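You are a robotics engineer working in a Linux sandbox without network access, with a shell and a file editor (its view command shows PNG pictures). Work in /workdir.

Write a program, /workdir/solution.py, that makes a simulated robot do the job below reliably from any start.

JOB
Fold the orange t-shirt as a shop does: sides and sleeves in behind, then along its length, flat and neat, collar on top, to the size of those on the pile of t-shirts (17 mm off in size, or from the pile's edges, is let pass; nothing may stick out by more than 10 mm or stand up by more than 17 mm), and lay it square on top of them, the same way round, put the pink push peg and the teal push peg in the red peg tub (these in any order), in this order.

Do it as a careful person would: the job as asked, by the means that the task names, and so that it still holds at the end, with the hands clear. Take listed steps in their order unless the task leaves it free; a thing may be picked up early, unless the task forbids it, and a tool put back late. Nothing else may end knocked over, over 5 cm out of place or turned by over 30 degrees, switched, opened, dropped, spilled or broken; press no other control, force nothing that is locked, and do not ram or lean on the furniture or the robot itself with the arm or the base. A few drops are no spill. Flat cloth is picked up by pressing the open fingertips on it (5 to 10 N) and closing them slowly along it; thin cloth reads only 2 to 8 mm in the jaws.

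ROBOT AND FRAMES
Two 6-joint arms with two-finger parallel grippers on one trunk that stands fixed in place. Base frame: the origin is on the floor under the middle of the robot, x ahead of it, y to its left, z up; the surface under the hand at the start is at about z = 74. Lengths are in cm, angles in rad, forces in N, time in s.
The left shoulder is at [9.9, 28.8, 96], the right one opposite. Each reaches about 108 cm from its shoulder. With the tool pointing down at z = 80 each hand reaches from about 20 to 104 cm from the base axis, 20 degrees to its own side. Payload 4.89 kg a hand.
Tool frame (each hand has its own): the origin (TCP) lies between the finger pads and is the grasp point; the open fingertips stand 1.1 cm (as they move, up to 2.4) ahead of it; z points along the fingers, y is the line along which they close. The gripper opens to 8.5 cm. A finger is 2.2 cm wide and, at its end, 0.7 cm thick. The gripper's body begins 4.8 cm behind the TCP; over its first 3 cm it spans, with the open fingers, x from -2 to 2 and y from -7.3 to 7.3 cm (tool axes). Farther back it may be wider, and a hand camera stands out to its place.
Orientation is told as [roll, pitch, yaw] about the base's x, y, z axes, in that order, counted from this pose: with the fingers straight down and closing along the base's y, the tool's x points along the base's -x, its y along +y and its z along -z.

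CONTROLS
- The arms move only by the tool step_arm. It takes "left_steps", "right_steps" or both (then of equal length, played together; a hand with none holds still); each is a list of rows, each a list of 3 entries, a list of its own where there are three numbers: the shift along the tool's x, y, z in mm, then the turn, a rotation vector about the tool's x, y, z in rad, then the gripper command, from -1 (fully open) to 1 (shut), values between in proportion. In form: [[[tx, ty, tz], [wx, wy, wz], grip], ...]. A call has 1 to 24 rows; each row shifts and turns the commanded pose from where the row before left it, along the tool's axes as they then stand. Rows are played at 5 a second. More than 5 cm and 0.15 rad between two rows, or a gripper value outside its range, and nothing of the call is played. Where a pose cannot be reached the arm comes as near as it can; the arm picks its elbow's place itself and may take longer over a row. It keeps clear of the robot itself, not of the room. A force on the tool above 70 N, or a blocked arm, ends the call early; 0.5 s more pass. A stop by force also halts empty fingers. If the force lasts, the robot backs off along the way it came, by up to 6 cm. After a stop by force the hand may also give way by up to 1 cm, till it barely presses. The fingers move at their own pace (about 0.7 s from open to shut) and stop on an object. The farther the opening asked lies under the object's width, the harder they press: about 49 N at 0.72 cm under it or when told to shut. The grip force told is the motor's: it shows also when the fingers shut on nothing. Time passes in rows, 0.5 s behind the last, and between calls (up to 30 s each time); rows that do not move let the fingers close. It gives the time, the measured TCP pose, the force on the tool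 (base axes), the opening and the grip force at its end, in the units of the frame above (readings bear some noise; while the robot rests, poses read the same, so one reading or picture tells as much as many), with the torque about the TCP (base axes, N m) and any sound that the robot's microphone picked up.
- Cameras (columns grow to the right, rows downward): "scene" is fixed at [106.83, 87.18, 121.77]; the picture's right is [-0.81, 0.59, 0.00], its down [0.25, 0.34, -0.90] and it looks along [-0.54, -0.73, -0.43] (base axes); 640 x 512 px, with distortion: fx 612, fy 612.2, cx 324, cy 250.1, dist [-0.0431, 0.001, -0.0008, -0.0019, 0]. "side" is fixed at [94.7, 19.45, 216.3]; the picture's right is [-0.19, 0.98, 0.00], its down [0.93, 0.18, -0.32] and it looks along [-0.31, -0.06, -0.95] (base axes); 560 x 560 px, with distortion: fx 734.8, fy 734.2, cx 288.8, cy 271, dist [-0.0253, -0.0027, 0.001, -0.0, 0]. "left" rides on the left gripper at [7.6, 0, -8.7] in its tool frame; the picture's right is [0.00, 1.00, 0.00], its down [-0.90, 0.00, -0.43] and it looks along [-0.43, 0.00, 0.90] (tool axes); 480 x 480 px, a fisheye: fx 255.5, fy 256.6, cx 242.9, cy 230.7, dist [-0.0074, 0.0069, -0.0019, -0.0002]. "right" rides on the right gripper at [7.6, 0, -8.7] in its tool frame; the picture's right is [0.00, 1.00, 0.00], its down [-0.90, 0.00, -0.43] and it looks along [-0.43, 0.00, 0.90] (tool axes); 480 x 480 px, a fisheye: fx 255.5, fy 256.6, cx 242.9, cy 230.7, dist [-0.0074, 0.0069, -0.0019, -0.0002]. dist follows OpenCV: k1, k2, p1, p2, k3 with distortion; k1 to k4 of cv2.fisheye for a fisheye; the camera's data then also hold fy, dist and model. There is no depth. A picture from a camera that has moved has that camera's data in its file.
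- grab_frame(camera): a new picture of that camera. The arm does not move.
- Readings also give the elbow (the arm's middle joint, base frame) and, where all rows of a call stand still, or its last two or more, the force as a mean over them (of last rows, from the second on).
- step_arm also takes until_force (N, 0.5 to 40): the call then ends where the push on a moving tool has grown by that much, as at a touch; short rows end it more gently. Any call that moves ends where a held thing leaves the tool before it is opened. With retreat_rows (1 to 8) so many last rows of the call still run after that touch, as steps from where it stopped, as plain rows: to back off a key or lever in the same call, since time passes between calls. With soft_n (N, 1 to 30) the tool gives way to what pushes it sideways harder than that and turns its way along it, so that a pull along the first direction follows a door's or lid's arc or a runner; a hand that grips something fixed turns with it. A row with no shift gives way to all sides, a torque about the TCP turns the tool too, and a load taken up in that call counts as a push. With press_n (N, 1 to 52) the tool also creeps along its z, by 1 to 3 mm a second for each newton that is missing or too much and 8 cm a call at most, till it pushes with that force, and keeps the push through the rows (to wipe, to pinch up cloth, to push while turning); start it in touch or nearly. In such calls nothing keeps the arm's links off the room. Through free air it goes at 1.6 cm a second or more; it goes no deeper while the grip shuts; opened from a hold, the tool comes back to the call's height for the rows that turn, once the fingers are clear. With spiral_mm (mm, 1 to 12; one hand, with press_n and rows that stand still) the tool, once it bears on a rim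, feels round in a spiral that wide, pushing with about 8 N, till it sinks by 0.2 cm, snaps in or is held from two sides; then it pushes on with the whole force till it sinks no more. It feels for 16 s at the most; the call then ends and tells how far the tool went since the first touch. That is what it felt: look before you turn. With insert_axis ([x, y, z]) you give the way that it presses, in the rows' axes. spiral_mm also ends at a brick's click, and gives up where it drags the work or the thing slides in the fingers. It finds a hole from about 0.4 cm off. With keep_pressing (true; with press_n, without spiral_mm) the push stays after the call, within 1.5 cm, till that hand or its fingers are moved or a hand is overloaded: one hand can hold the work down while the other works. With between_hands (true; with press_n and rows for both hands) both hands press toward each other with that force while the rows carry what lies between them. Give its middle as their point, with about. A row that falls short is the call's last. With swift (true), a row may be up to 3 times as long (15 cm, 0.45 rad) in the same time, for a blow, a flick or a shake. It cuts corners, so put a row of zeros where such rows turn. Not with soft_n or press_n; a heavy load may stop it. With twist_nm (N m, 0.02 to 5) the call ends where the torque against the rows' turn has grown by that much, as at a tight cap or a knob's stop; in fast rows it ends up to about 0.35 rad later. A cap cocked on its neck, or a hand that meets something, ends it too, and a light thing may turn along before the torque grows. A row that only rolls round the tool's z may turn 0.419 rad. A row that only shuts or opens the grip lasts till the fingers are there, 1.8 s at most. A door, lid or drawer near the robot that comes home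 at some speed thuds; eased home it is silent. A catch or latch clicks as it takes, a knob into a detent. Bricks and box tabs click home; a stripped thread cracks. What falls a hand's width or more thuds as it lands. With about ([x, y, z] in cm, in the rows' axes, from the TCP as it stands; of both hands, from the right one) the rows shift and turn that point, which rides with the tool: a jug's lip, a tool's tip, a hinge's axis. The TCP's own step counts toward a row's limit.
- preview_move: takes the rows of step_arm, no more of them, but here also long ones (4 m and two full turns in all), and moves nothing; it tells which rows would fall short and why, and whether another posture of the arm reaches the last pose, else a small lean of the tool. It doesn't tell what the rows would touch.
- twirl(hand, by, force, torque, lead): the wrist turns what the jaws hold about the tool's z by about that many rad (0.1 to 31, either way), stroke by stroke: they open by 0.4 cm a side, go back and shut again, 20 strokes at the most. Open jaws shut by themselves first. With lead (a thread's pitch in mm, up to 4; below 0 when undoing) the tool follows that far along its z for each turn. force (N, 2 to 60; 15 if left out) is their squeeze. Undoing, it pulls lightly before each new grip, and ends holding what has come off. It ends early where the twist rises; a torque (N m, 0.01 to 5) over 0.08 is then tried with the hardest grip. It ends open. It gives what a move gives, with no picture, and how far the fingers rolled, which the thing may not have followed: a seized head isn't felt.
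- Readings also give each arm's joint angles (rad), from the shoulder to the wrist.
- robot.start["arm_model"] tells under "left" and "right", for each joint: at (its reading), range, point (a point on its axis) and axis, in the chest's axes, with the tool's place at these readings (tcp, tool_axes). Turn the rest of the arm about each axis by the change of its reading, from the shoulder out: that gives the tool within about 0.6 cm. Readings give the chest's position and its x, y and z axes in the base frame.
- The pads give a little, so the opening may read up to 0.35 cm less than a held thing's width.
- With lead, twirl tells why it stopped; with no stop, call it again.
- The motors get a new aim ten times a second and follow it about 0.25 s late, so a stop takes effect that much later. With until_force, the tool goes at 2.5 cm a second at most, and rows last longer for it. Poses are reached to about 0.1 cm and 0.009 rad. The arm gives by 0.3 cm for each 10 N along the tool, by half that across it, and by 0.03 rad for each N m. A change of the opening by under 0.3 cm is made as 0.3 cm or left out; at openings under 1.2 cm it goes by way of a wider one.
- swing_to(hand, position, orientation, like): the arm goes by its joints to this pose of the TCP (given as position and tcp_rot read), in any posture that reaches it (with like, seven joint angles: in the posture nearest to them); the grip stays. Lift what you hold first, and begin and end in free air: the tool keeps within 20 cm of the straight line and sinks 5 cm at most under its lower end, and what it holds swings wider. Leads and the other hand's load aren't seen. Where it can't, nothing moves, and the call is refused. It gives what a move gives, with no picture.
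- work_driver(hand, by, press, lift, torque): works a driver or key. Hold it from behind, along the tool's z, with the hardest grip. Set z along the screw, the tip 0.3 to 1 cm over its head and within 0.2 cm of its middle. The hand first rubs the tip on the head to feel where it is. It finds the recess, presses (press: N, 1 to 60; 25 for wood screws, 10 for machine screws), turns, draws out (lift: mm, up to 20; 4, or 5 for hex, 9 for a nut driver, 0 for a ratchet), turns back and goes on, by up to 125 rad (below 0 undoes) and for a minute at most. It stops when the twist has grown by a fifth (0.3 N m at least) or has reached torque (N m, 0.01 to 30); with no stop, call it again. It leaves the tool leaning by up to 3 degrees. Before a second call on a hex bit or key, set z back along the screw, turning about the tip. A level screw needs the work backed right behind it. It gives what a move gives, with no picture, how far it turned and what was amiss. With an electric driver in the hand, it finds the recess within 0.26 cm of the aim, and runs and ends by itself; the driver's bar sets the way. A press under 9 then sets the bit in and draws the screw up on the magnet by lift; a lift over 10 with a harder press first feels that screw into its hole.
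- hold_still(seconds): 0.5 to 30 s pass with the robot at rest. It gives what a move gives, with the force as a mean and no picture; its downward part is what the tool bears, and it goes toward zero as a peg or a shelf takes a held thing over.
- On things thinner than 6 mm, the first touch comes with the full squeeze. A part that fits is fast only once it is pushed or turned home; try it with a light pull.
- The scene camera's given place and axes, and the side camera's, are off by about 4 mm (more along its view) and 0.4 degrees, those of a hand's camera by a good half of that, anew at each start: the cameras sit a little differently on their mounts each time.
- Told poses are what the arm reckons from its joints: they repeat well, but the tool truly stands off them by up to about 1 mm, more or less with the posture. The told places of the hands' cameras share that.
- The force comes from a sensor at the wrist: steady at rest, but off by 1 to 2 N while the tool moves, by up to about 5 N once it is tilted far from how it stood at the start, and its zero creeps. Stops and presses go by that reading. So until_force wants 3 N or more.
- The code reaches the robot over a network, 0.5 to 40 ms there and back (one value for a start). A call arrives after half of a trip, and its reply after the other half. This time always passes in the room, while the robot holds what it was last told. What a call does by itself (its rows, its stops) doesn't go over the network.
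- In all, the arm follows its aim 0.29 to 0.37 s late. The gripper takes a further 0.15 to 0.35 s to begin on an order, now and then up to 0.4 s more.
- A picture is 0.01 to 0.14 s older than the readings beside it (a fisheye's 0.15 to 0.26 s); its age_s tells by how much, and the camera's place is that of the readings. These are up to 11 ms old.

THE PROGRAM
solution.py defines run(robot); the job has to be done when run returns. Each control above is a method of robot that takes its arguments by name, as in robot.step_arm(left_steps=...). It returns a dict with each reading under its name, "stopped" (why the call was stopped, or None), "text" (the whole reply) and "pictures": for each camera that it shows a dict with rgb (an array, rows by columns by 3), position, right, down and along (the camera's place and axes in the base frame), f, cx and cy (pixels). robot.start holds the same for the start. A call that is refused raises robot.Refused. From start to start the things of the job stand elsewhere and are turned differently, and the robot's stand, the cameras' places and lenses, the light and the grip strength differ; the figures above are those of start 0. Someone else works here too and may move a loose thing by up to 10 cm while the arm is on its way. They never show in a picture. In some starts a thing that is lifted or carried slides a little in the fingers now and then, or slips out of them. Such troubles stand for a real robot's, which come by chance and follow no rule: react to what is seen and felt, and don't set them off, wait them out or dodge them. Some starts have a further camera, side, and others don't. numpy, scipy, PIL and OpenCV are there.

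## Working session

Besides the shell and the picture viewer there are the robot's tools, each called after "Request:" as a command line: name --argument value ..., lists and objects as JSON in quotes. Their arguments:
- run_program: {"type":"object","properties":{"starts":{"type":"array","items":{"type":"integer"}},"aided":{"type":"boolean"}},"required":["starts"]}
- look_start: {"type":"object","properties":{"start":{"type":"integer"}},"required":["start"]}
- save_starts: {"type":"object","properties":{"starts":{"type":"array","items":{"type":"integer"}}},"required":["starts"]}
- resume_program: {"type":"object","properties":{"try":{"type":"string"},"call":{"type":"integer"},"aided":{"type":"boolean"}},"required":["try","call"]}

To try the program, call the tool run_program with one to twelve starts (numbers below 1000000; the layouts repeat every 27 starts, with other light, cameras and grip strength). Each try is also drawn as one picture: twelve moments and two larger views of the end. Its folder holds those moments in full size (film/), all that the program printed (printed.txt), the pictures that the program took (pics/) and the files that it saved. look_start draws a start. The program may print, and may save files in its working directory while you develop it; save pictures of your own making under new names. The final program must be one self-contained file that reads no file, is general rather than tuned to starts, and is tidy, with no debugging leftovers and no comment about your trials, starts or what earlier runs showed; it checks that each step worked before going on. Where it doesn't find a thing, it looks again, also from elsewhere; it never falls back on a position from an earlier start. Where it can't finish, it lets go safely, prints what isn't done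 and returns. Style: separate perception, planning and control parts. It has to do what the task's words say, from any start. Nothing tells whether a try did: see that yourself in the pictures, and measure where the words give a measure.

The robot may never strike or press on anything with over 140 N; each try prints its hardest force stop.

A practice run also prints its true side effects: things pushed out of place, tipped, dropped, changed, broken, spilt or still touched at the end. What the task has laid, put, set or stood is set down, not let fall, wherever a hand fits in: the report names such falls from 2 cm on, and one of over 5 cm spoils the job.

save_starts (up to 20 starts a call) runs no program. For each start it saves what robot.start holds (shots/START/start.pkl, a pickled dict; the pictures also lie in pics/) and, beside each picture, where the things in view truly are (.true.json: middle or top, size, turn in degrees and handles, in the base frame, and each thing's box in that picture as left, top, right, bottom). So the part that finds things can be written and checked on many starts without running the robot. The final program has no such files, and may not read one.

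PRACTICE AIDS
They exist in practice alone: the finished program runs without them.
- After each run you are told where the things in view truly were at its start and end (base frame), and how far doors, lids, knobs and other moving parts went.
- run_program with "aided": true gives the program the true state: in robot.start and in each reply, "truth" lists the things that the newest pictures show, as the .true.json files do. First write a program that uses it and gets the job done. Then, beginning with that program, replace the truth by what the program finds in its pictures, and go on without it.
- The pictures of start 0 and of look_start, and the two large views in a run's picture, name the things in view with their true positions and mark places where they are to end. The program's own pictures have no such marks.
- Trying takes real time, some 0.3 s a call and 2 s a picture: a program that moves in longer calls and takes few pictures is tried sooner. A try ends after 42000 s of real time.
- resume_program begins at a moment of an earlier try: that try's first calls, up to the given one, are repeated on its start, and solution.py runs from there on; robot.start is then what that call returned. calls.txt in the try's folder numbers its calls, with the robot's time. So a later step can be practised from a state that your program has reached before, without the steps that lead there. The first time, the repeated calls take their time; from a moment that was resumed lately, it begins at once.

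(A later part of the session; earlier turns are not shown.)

```bash
cd /workdir; cat src/g_job.py src/x_dev.py
```

```text
# ================================================================ control: the job

# Pairs of places for the left and the right camera from which the table is searched.
LOOKOUTS = [((60, 32), (62, -38)), ((76, 14), (76, -20)), ((50, 52), (50, -56)), ((78, 46), (78, -52)), ((44, 16), (44, -16))]


class Job:
    """The steps of the job, each checked before the next one."""

    def __init__(self, robot):
        self.arms = Arms(robot)
        self.edge = None
        self.things = {}
        self.cloth = []          # outlines of the table's parts that the shirt takes or will take
        self.home = None         # where the pile stood before it was pushed
        self.kinds = dict(KINDS)
        self.doubted = {}        # where things were last missed

    def boxes(self, *left_out):
        return [box for name, box in self.things.items() if name not in left_out]

    # ------------------------------------------------------------ looking

    def look(self, points, height=26.0):
        """Pictures from above these points (hand -> place)."""
        poses = {hand: vantage(hand, point, height) for hand, point in points.items()}
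        self.arms.travel(fitted(poses) if len(poses) == 2 else poses)
        pictures = self.arms.pictures(points)
        for name, last in self.things.items():
            with suppress(Trouble):
                box = self.find(pictures, name)
                if displacement(box, last) > 3:
                    self.things[name] = box
                    log('noticed', name, box.frame.o)  #D
        return pictures

    def find(self, pictures, name):
        box = find_box(pictures, name, self.kinds[name])
        if name in self.things and box.width > 0.75 * box.length:
            last = self.things[name].frame.yaw
            return box._replace(frame=Frame(box.frame.o, last + wrap(box.frame.yaw - last, np.pi / 2)))
        return box

    def search(self, finder):
        """What a finder makes of pictures of the table, taken from more and more places until it succeeds."""
        pictures = []
        for points in LOOKOUTS:
            pictures += self.look(dict(zip(HANDS, points)), 32)
            try:
                return finder(pictures)
            except Trouble as trouble:
                problem = trouble
                log('search', trouble)  #D
        raise problem

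    def survey(self):
        """Finds the table's edge, all loose things and the shirt."""
        def finder(pictures):
            self.edge = table_edge(pictures)
            self.things = {name: find_box(pictures, name, kind) for name, kind in KINDS.items()}
            return find_shirt(cloth_outline(pictures, self.edge, 0.3))
        return self.search(finder)

    def locate(self, name):
        """Looks closely at a thing where it was last seen, and for it if it is no longer there."""
        for _ in range(3):
            place = self.things[name].frame.o
            try:
                box = self.find(self.look({nearer_hand(place): place}, 22 + 1.5 * self.kinds[name].top), name)
            except Trouble:
                box = self.search(partial(self.find, name=name))
            self.things[name] = box
            log('located', name, box.frame.o[:2].round(2), round(np.degrees(box.frame.yaw), 1), truth_of(name))  #D
            if np.linalg.norm(box.frame.o - place) < 5:
                break
        return box

    def has_moved(self, name, hand):
        """Whether this hand's camera misses a thing where it was found, unless it has been found there twice."""
        box, doubted = self.things[name], self.doubted.get(name)
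        if shows(self.arms.pictures([hand])[0], self.edge, self.kinds[name], box) or (doubted and displacement(box, doubted) < 1.5):
            return False
        log('moved', name)  #D
        self.doubted[name] = box
        return True

    def measure_shirt(self, guess, height, measure):
        """Measures the shirt's outline with both cameras; if that fails, also from other places."""
        ends = sorted((guess.at(12), guess.at(33)), key=lambda point: point[0])
        far = min(HANDS, key=lambda hand: self.arms.pose(OTHER[hand]).tip[0])
        for back, apart, above in ((6, 9, 26), (2, 15, 32)):
            points = {hand: end + (-back, SIDE[hand] * apart, 0) for hand, end in zip((OTHER[far], far), ends)}
            try:
                return measure(cloth_outline(self.look(points, above), self.edge, height))
            except Trouble as trouble:
                problem = trouble
                log('measure', trouble)  #D
        raise problem

    # ------------------------------------------------------------ the shirt

    def take_cloth(self, fold):
        """Pinches the cloth with both hands; a hand that gets none tries again farther in."""
        arms, hands = self.arms, HANDS
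        arms.move([fold.grip])
        for attempt in (1, 2, 3):
            arms.pinch(hands, fold.slide * fold.inward, 5.5 + 1.5 * attempt)
            hands = [hand for hand in hands if arms.opening(hand) < CLOTH]
            if not hands:
                return
            again = {hand: fold.grip[hand].shifted(0.6 * attempt * fold.inward) for hand in hands}
            arms.move([{hand: arms.pose(hand).shifted(2 * UP) for hand in hands},
                       {hand: pose.shifted(2 * UP) for hand, pose in again.items()}, again])
        raise Trouble("the cloth could not be pinched")

    def fold_over(self, fold, step, tag):
        """Plays a fold from above its grip; returns False if the cloth escaped and was laid back."""
        self.take_cloth(fold)
        show(self, tag + '1', 'left', 'right')  #D
        if not self.arms.lift(fold.lift, 1.5 * step):
            self.arms.let_go()
            return False
        show(self, tag + '2', *ALL)  #D
        self.arms.move(fold.lay, step)
        show(self, tag + '3', *ALL)  #D
        if tag == 'B':  #D
            self.arms.move(fold.release[:4], 3.0); show(self, 'B5', 'left', 'right'); self.arms.move(fold.release[4:], 3.0); show(self, 'B6', *ALL); return True  #D
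        self.arms.move(fold.release, 3.0)
        return True

    def turn_over(self):
        """Lays the shirt on its face with one side folded in; returns how it was laid."""
        shirt = self.survey()
        for _ in range(4):
            shirt = self.measure_shirt(shirt, 0.3, find_shirt)
            outline = shirt.world(SHIRT)
            flip = plan_flip(shirt, self.edge, self.things)
            planned(self, shirt, flip)  #D
            self.cloth = [hull(outline), hull(flip.target.world(half_folded(flip.side)))]
            self.clear(self.cloth[1], PEG_ROOM)
            fold = flip_moves(shirt, flip)
            self.arms.travel(displaced(fold.grip, 11 * UP))
            if not follows(cloth_outline(self.arms.pictures(), self.edge, 0.3), outline):
                shirt = self.survey()
            elif self.fold_over(fold, 2.4, 'A'):
                self.cloth = self.cloth[1:]
                return flip
        raise Trouble("the shirt could not be turned over")

    def turn_in(self, flip):
        """Folds the second side in; returns the shirt's frame."""
        for _ in range(3):
            shirt = self.measure_shirt(flip.target, 0.4, lambda points: measure_half_folded(points, flip.target, flip.side))
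            measured(self, 'A4', shirt)  #D
            fold = plan_flap(shirt, self.boxes()) or plan_flap(shirt, self.boxes(), -0.7)
            if not fold:
                raise Trouble("the shirt's open side cannot be reached")
            self.arms.travel(displaced(fold.grip, 11 * UP))
            if self.fold_over(fold, 2.0, 'B'):
                return shirt.frame
        raise Trouble("the second side could not be folded in")

    def halve(self, guess):
        """Lays the hem on the collar; returns the frame of the fold."""
        for _ in range(3):
            strip = self.measure_shirt(guess, 0.5, lambda points: measure_strip(points, guess, 35))
            measured(self, 'B4', strip)  #D
            fold = halving_moves(strip)
            self.arms.travel(displaced(fold.grip, 11 * UP))
            if self.fold_over(fold, 2.2, 'C'):
                return strip.frame.moved(19.5)
        raise Trouble("the shirt could not be folded along its length")

    def measure_packet(self, guess):
        for hand, height in product(sorted(HANDS, key=lambda hand: distance(hand, guess.o)), (24, 32)):
            pictures = self.look({hand: guess.at(12)}, height)
            try:
                return measure_strip(cloth_outline(pictures, self.edge, 1.2, True), guess, 15), table_edge(pictures)
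            except Trouble as trouble:
                problem = trouble
                log('measure', trouble)  #D
        raise problem

    def lay_on_pile(self, guess):
        """Takes the folded shirt at the table's edge and lays it on the pile."""
        arms = self.arms
        for attempt in range(3):
            pile = self.locate("pile")
            packet, edge = self.measure_packet(guess)
            measured(self, 'C4', packet, edge)  #D
            moves = transfer_moves(packet, edge, pile, 0.5 * attempt)
            arms.travel(displaced(moves.approach[0], 11 * UP))
            arms.move(moves.approach, 3.0)
            show(self, 'T0', *ALL)  #D
            arms.move(moves.close, 1.0)
            show(self, 'T1', *ALL)  #D
            if min(map(arms.opening, HANDS)) < CLOTH or not arms.lift(moves.lift, 3.2):
                arms.move([*moves.close[2::-1], *moves.approach[::-1]], 1.5)
                continue
            self.aim_frame = pile.frame  #D
            show(self, 'T2', *ALL)  #D
            arms.move(moves.lay, 2.2)
            show(self, 'T3', *ALL)  #D
            arms.move(moves.release, 3.0)
            self.cloth, self.kinds["pile"] = [], TOPPED_PILE
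            return pile
        raise Trouble("the folded shirt could not be taken up")

    # ------------------------------------------------------------ the pile

    def slide_pile(self, miss, enough, fixed):
        """Pushes the pile until miss(pile) is small enough; returns whether it is."""
        for _ in range(6):
            pile = self.locate("pile")
            if miss(pile) <= enough:
                return True
            push = plan_push(pile, miss, self.edge, [self.things["tub"], *fixed])
            if not push:
                break
            self.clear(push.swept, 1.5, push.after._replace(length=pile.length + 16, width=pile.width + 16).outline())
            self.arms.travel(push.keys[0])
            if not self.has_moved("pile", push.hand):
                self.home = self.home or pile
                self.arms.move(push.keys[1:2], 3.0)
                self.arms.move(push.keys[2:], 1.8)
                self.things["pile"] = push.after
        return False

    def fetch_pile(self, packet):
        self.slide_pile(out_of_reach, SPARE_REACH, [packet])
        self.clear(self.things["pile"].outline(), 2.0)

    def return_pile(self):
        if self.home and not self.slide_pile(lambda pile: displacement(pile, self.home), 3.0, []):
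            print("Not done: the pile is not back in its place.")
        self.home = None

    # ------------------------------------------------------------ the pegs

    def take_peg(self, name, hand):
        """Grips a peg across its middle; returns the grip."""
        arms = self.arms
        arms.travel({OTHER[hand]: resting(OTHER[hand])})
        for _ in range(5):
            grip = peg_grip(hand, self.things[name], self.boxes(name))
            if not grip:
                return None
            arms.travel({hand: reachable(hand, grip.shifted(11 * UP))})
            if not (self.has_moved(name, hand) or arms.move([{hand: grip.shifted(3 * UP)}, {hand: grip}], until_force=8)):
                arms.move([{hand: grip.opened(PEG_SQUEEZE)}] * 4)
                if arms.opening(hand) > PEG_SQUEEZE + 0.15:
                    arms.loads[hand] = PEG_SQUEEZE + 0.15
                    return grip
                arms.let_go([hand])
            self.locate(name)
        raise Trouble(f"the {name} could not be gripped")

    def carry(self, name, hand, pose):
        """Takes a held peg to above a pose, no higher than it must."""
        now = self.arms.pose(hand)
        way = hull([point[:2] + 5 * heading(yaw)[:2] for point in (now.tip, pose.tip) for yaw in np.arange(8) * np.pi / 4])
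        level = TABLE + 2.6 + max((box.top for box in self.boxes(name) if room(way, [box]) < 4), default=0.0)
        self.arms.move([{hand: reachable(hand, end.shifted((level - end.tip[2]) * UP))} for end in (now, pose)], 3.0)

    def move_peg(self, name, hand, goal, in_tub=False):
        """Sets a peg down at the goal, or back where it was if the tub is no longer there."""
        arms = self.arms
        grip, peg = self.take_peg(name, hand), self.things[name]
        if not grip:
            return
        down = holding_at(hand, grip, peg, goal)
        try:
            self.carry(name, hand, down)
            if (in_tub and self.has_moved("tub", hand)) or not self.lower(hand, down):
                goal, down = peg, grip.opened(PEG_SQUEEZE)
                self.carry(name, hand, down)
                self.lower(hand, down)
            self.things[name] = goal
        except Lost:
            self.things[name] = peg._replace(frame=Frame(arms.pose(hand).tip, peg.frame.yaw))
        arms.let_go([hand])

    def lower(self, hand, pose):
        """Lowers a held peg until it touches; returns whether that was about as low as the pose."""
        self.arms.move([{hand: reachable(hand, pose.shifted(-0.8 * UP))}], 1.5, until_force=4)
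        return self.arms.pose(hand).tip[2] < pose.tip[2] + 2.8

    def shift_peg(self, name, keep_out):
        """Lays a peg in a free place, from where it can be taken to the tub if there is such a place."""
        peg = self.locate(name)
        hand = nearer_hand(peg.frame.o)
        self.move_peg(name, hand, free_spot(peg, hand, self.things["tub"], self.edge, self.boxes(name), keep_out))
        self.locate(name)

    def clear(self, area, margin, *keep_out):
        """Takes the pegs out of an area, to places outside some others too."""
        for name in PEGS:
            for attempt in range(4):
                if room(area, [self.things[name]]) >= margin:
                    break
                if attempt == 3:
                    raise Trouble(f"the {name} is in the way")
                self.shift_peg(name, [area, *keep_out, *self.cloth])

    def put_in_tub(self, name):
        for _ in range(7):
            tub = self.locate("tub")
            hand = nearer_hand(tub.frame.o)
            if shows(self.arms.pictures([hand])[0], self.edge, KINDS[name], tub):
                return
            peg = self.locate(name)
            if peg_grip(hand, peg, self.boxes(name)):
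                self.move_peg(name, hand, tub_place(peg, tub, self.boxes(name, "tub")), in_tub=True)
            else:
                self.shift_peg(name, [])
        raise Trouble(f"the {name} does not get into the tub")

    # ------------------------------------------------------------ the whole

    def do_shirt(self):
        crease = self.halve(self.turn_in(self.turn_over()))
        self.fetch_pile(packet_box(crease.moved(-19.5)))
        pile = self.lay_on_pile(crease)
        inspect(self, pile)  #D
        self.return_pile()

    def withdraw(self):
        self.arms.travel({hand: resting(hand) for hand in HANDS})


def attempt(step):
    """Runs a step; returns what went wrong, or None."""
    try:
        step()
    except Trouble as trouble:
        log('TROUBLE', trouble); import traceback; log(traceback.format_exc())  #D
        return str(trouble)
    return None


def run(robot):
    job = Job(robot)
    setup(job)  #D
    steps = [("folding the shirt onto the pile", job.do_shirt)]
    steps += [(f"putting the {name} in the tub", partial(job.put_in_tub, name)) for name in PEGS]
    steps = dev_steps(job, steps)  #D
    for index, (_, step) in enumerate(steps):
        problem = attempt(step)
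        if problem:
            print(f"Stopped because {problem}. Not done: {'; '.join(title for title, _ in steps[index:])}.")
            attempt(job.arms.set_down)
            attempt(job.return_pile)
            break
    problem = attempt(job.withdraw)
    if problem:
        print(f"The hands are not back at rest: {problem}.")

import json,time,collections
T0=time.time(); FAKE=False; PAR=collections.defaultdict(dict); ALL=('left','right','scene','side'); SEEN={}; COUNT=collections.Counter()
np.set_printoptions(precision=2,suppress=True)
def log(*a):
    with open('log.txt','a') as f: print(*a,file=f)
def say(s):
    l=s.reading
    log('t=%.1f'%l['clock'],l['stopped'] or '',*['| %s %s %s F%s w%.2f g%.0f'%(h[0],l[h+'_position'],l[h+'_tcp_rot'],l[h+'_force'],l[h+'_grip_width'],l[h+'_finger_force']) for h in('left','right')])
def note(r):
    tr=r.get('truth') or []
    for t in (tr['things'] if isinstance(tr,dict) else tr):
        if 'centre' in t: SEEN[t['name']]=t
    return tr
LAST={}
def grab(arms,c):
    r=arms.robot.grab_frame(camera=c); LAST[c]=(r['pictures'][c],note(r)); return r['pictures'][c]
def keep(job,tag,c):
    p,tr=LAST[c]; F=job.aim_frame
    if not FAKE: cv2.imwrite(f'x_{tag}_{c}.png',p['rgb'][...,::-1]); json.dump({**{k:(x.tolist() if hasattr(x,'tolist') else x) for k,x in p.items() if k!='rgb'},'truth':tr,'frame':[*F.o,F.yaw]},open(f'x_{tag}_{c}.json','w'))
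def state(job,tag):
    F=job.aim_frame; t=SEEN.get('orange t-shirt'); L=lambda q:[*np.round(F.local(q),1).tolist(),round(float(q[2]-F.o[2]),1)]
    if t and not FAKE: log('#',tag,'T%d'%(time.time()-T0),'own',[L(q) for q in t['own_corners']],'cor',[L(q) for q in t['corners']],'neck',L(t['neck']),'mid',L(t['centre']),'top %.1f'%(t['top_z']-F.o[2]),t['lies_open'])
def show(job,tag,*cams):
    if FAKE: return
    for c in cams:
        if c in job.arms.robot.start['pictures']: grab(job.arms,c); keep(job,tag,c)
    state(job,tag)
NAMES={'pile':'folded blue t-shirt','tub':'red peg tub','pink peg':'pink push peg','teal peg':'teal push peg'}
def truth_of(name):
    t=SEEN.get(NAMES[name]); return t and (t['centre'],t['yaw']+90*(name=='pile'))
def planned(job,shirt,flip):
    job.aim_frame=flip.target; log('plan',flip.collar_hand,flip.side,flip.target.o,'edge',job.edge.o[0].round(2),round(job.edge.yaw,3),'shirt',shirt.o,round(shirt.yaw,3))
def measured(job,tag,m,edge=None):
    F=job.aim_frame; log('measured',tag,F.local(m.frame.o),'%.1f'%np.degrees(wrap(m.frame.yaw-F.yaw)),*(('hem %.1f'%m.hem,'cuff',m.frame.local(m.cuff.o),'%.0f'%np.degrees(wrap(m.cuff.yaw-m.frame.yaw))) if tag=='A4' else ('w',m.width([0,10,20,40]),'skew %.2f'%m.end(7))),edge and ('edge',edge.at(0,m.frame.o[1])[0].round(2),round(edge.yaw,3)))
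    for c in HANDS: keep(job,tag,c)
    show(job,tag,'scene','side')
def topview(job,pile,tag):
    F=job.aim_frame; job.arms.travel({'left':resting('left')}); P=job.look({'right':F.o},32); keep(job,tag,'right'); state(job,tag)
    try:
        pts=cloth_outline(P,job.edge,7.3,True); pts=pts[pile.distance(pts)<5]; m=measure_strip(pts,F.moved(-11.45),18); u=F.local(pts)[:,0]
        log('measured',tag,F.local(m.frame.o),'%.1f'%np.degrees(wrap(m.frame.yaw-F.yaw)),'w',m.width([0,10,20]),'skew %.2f'%m.end(7),'far',np.percentile(u,[85,95,100]),'pile',truth_of('pile'))
    except Trouble as e: log('measure',e)
def inspect(job,pile):
    job.aim_frame=F=Frame(pile.frame.o,pile.frame.yaw,80.2); A=job.arms; X=PAR['X']; topview(job,pile,'T4'); show(job,'T4','scene')
    try:
        for tag,p in (('T5',Pose(F.at(0,14,-.5),F.yaw-np.pi/2,-.62*F.v,WIDE)),('T6',Pose(F.at(-16,0,-.5),F.yaw,.62*F.u,WIDE))):
            p=reachable('right',p)
            if hand_room(p,[pile._replace(top=9)])>0.5: A.travel({'right':p.shifted(12*UP)}); A.move([{'right':p}]); show(job,tag,'right')
        still=lambda n:{h:[[[0,0,0],[0,0,0],-1]]*n for h in HANDS}
        if X.get('pat'):
            A.travel(abreast(F,-5,8,6.5,0,WIDE,(.2,.2)))
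            for u in (-5,5):
                A.move([abreast(F,u,4,6.5,0,WIDE,(.2,.2)),abreast(F,u,-.5,6.5,0,WIDE,(.2,.2))]); A.call(still(5),press_n=X['pat']); A.move([abreast(F,u,4,6.5,0,WIDE,(.2,.2))])
            topview(job,pile,'T7')
        if X.get('shift'):
            du,dv,t,z=X['shift']; A.travel(abreast(F,0,8,6.5,0,WIDE,(.2,.2))); A.move([abreast(F,0,z,6.5,0,WIDE,(.2,.2))]); G=F.moved(du,dv,t)
            A.move([abreast(G,0,z,6.5,0,WIDE,(.2,.2))],.5); A.move([abreast(G,0,5,6.5,0,WIDE,(.2,.2))]); topview(job,pile,'T8')
    except Trouble as e: log('TROUBLE dev',e)
def setup(job):
    r=job.arms.robot; note(r.start); job.aim_frame=Frame((0,0),0); key=tuple(r.start['left_position'][:2])
    if key in KEY: PAR.update(VAR[KEY.index(key)][1])
    log(dict(PAR))
def dev_steps(job,steps):
    return DEV(job,steps) if 'DEV' in globals() else steps
```

```bash
cd /workdir; cat dev/lg.py; cat dev/tv.py; cat dev/mo.py; ls runs; ls runs/017_start9 | head -80
```

```text
import sys,glob,re
# lg.py run tags(comma; also M=measured,X=trouble/short,V=variant) [starts]
run=sys.argv[1]; tags=sys.argv[2].split(',')
dirs=[f'/workdir/runs/{run}_start{s}' for s in sys.argv[3:]] or sorted(glob.glob(f'/workdir/runs/{run}_*'),key=lambda d:int(d.split('start')[1]))
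def c(s): return re.sub(r'\s+',' ',s.replace('], [','|').replace(', ',' ').replace('[[','').replace(']]','').replace("'",'').replace('np.float64',''))
for d in dirs:
    print('==',d.split('start')[1],end=' ')
    L=open(d+'/log.txt').read().splitlines()
    print(c(L[0]) if 'V' in tags else '',*[c(l)[:40] for l in L if l.startswith('plan') and 'V' in tags])
    for l in L:
        if l.startswith('# ') and l.split()[1] in tags: print('  ',re.sub(r' T\d+ ',' ',c(l[2:]),count=1))
        if l.startswith('measured') and ('M' in tags or 'M'+l.split()[1] in tags): print('  ',c(l[9:]))
        if 'X' in tags and l.startswith(('TROUBLE','SHORT','measure ','search','moved','noticed')): print('  ',c(l)[:210])
import sys,glob,numpy as np,cv2,json
sys.path.insert(0,'/workdir/dev'); from geo import *
# tv.py run cols half u0 z TAG_cam[,TAG_cam..] [starts]  : top views in the frame saved with the picture
run=sys.argv[1]; cols=int(sys.argv[2]); half,u0,z=map(float,sys.argv[3:6]); S=1560//cols; res=half*2/S; ims=[]
dirs=[f'/workdir/runs/{run}_start{s}' for s in sys.argv[7:]] or sorted(glob.glob(f'/workdir/runs/{run}_*'),key=lambda d:int(d.split('start')[1]))
for d in dirs:
  for n in sys.argv[6].split(','):
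    try: cam=load(f'{d}/x_{n}.png')
    except Exception: ims.append(np.zeros((S,S,3),'u1')); continue
    x,y,z0,yaw=cam['frame']; c=(x+u0*np.cos(yaw),y+u0*np.sin(yaw))
    t=grid(topview(cam,c,yaw,half,z0+z,res),res); cv2.putText(t,d.split('start')[1]+' '+n,(3,14),0,.5,(0,0,255),1); ims.append(t[:S,:S])
while len(ims)%cols: ims.append(ims[0]*0)
cv2.imwrite('/workdir/view/a.jpg',np.vstack([np.hstack(ims[i:i+cols]) for i in range(0,len(ims),cols)])[...,::-1],[1,88])
import sys,cv2,numpy as np,glob
# mo.py run cols name[:crop],name.. starts
run=sys.argv[1]; cols=int(sys.argv[2]); S=1560//cols; ims=[]
for s in sys.argv[4:]:
  for a in sys.argv[3].split('+'):
    n,*c=a.split(':'); im=cv2.imread(f'/workdir/runs/{run}_start{s}/x_{n}.png')
    if im is None: im=np.zeros((480,480,3),'u1')
    if c: x0,y0,x1,y1=map(int,c[0].split(',')); im=im[y0:y1,x0:x1]
    k=S/max(im.shape[:2]); im=cv2.resize(im,None,fx=k,fy=k,interpolation=cv2.INTER_CUBIC if k>1 else cv2.INTER_AREA)
    cv2.putText(im,s+' '+n,(3,14),0,.5,(0,255,255),1); ims.append(im)
H=max(i.shape[0] for i in ims); W=max(i.shape[1] for i in ims)
ims=[cv2.copyMakeBorder(i,0,H-i.shape[0],0,W-i.shape[1],0) for i in ims]
while len(ims)%cols: ims.append(ims[0]*0)
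cv2.imwrite('/workdir/view/a.jpg',np.vstack([np.hstack(ims[i:i+cols]) for i in range(0,len(ims),cols)]),[1,88])
003_start0
004_start0
004_start15
005_start25
006_start25
007_start0
007_start13
007_start18
007_start21
007_start5
007_start7
008_start0
008_start13
008_start18
008_start20
008_start21
008_start25
008_start5
008_start7
009_start14
009_start24
012_start113
012_start140
012_start167
012_start194
012_start221
012_start248
012_start275
012_start302
012_start32
012_start5
012_start59
012_start86
013_start0
013_start12
013_start13
013_start16
013_start20
013_start23
013_start32
013_start5
013_start59
013_start7
013_start86
013_start9
014_start5
015_start13
015_start15
015_start21
015_start25
015_start5
015_start7
016_start0
016_start1
016_start13
016_start17
016_start2
016_start20
016_start24
016_start32
016_start5
016_start59
016_start7
016_start9
017_start0
017_start1
017_start13
017_start17
017_start2
017_start20
017_start24
017_start32
017_start5
017_start59
017_start7
017_start9
calls.txt
film
film.png
log.txt
pics
printed.txt
solution.py
x_A1_left.json
x_A1_left.png
x_A1_right.json
x_A1_right.png
x_A2_left.json
x_A2_left.png
x_A2_right.json
x_A2_right.png
x_A2_scene.json
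x_A2_scene.png
x_A2_side.json
x_A2_side.png
x_A3_left.json
x_A3_left.png
x_A3_right.json
x_A3_right.png
x_A3_scene.json
x_A3_scene.png
x_A3_side.json
x_A3_side.png
x_A4_left.json
x_A4_left.png
x_A4_right.json
x_A4_right.png
x_A4_scene.json
x_A4_scene.png
x_A4_side.json
x_A4_side.png
x_B1_left.json
x_B1_left.png
x_B1_right.json
x_B1_right.png
x_B2_left.json
x_B2_left.png
x_B2_right.json
x_B2_right.png
x_B2_scene.json
x_B2_scene.png
x_B2_side.json
x_B2_side.png
x_B3_left.json
x_B3_left.png
x_B3_right.json
x_B3_right.png
x_B3_scene.json
x_B3_scene.png
x_B3_side.json
x_B3_side.png
x_B4_left.json
x_B4_left.png
x_B4_right.json
x_B4_right.png
x_B4_scene.json
x_B4_scene.png
x_B4_side.json
x_B4_side.png
x_B5_left.json
x_B5_left.png
x_B5_right.json
x_B5_right.png
x_B6_left.json
x_B6_left.png
x_B6_right.json
x_B6_right.png
x_B6_scene.json
x_B6_scene.png
x_B6_side.json
x_B6_side.png
x_C1_left.json
x_C1_left.png
x_C1_right.json
x_C1_right.png
x_C2_left.json
```

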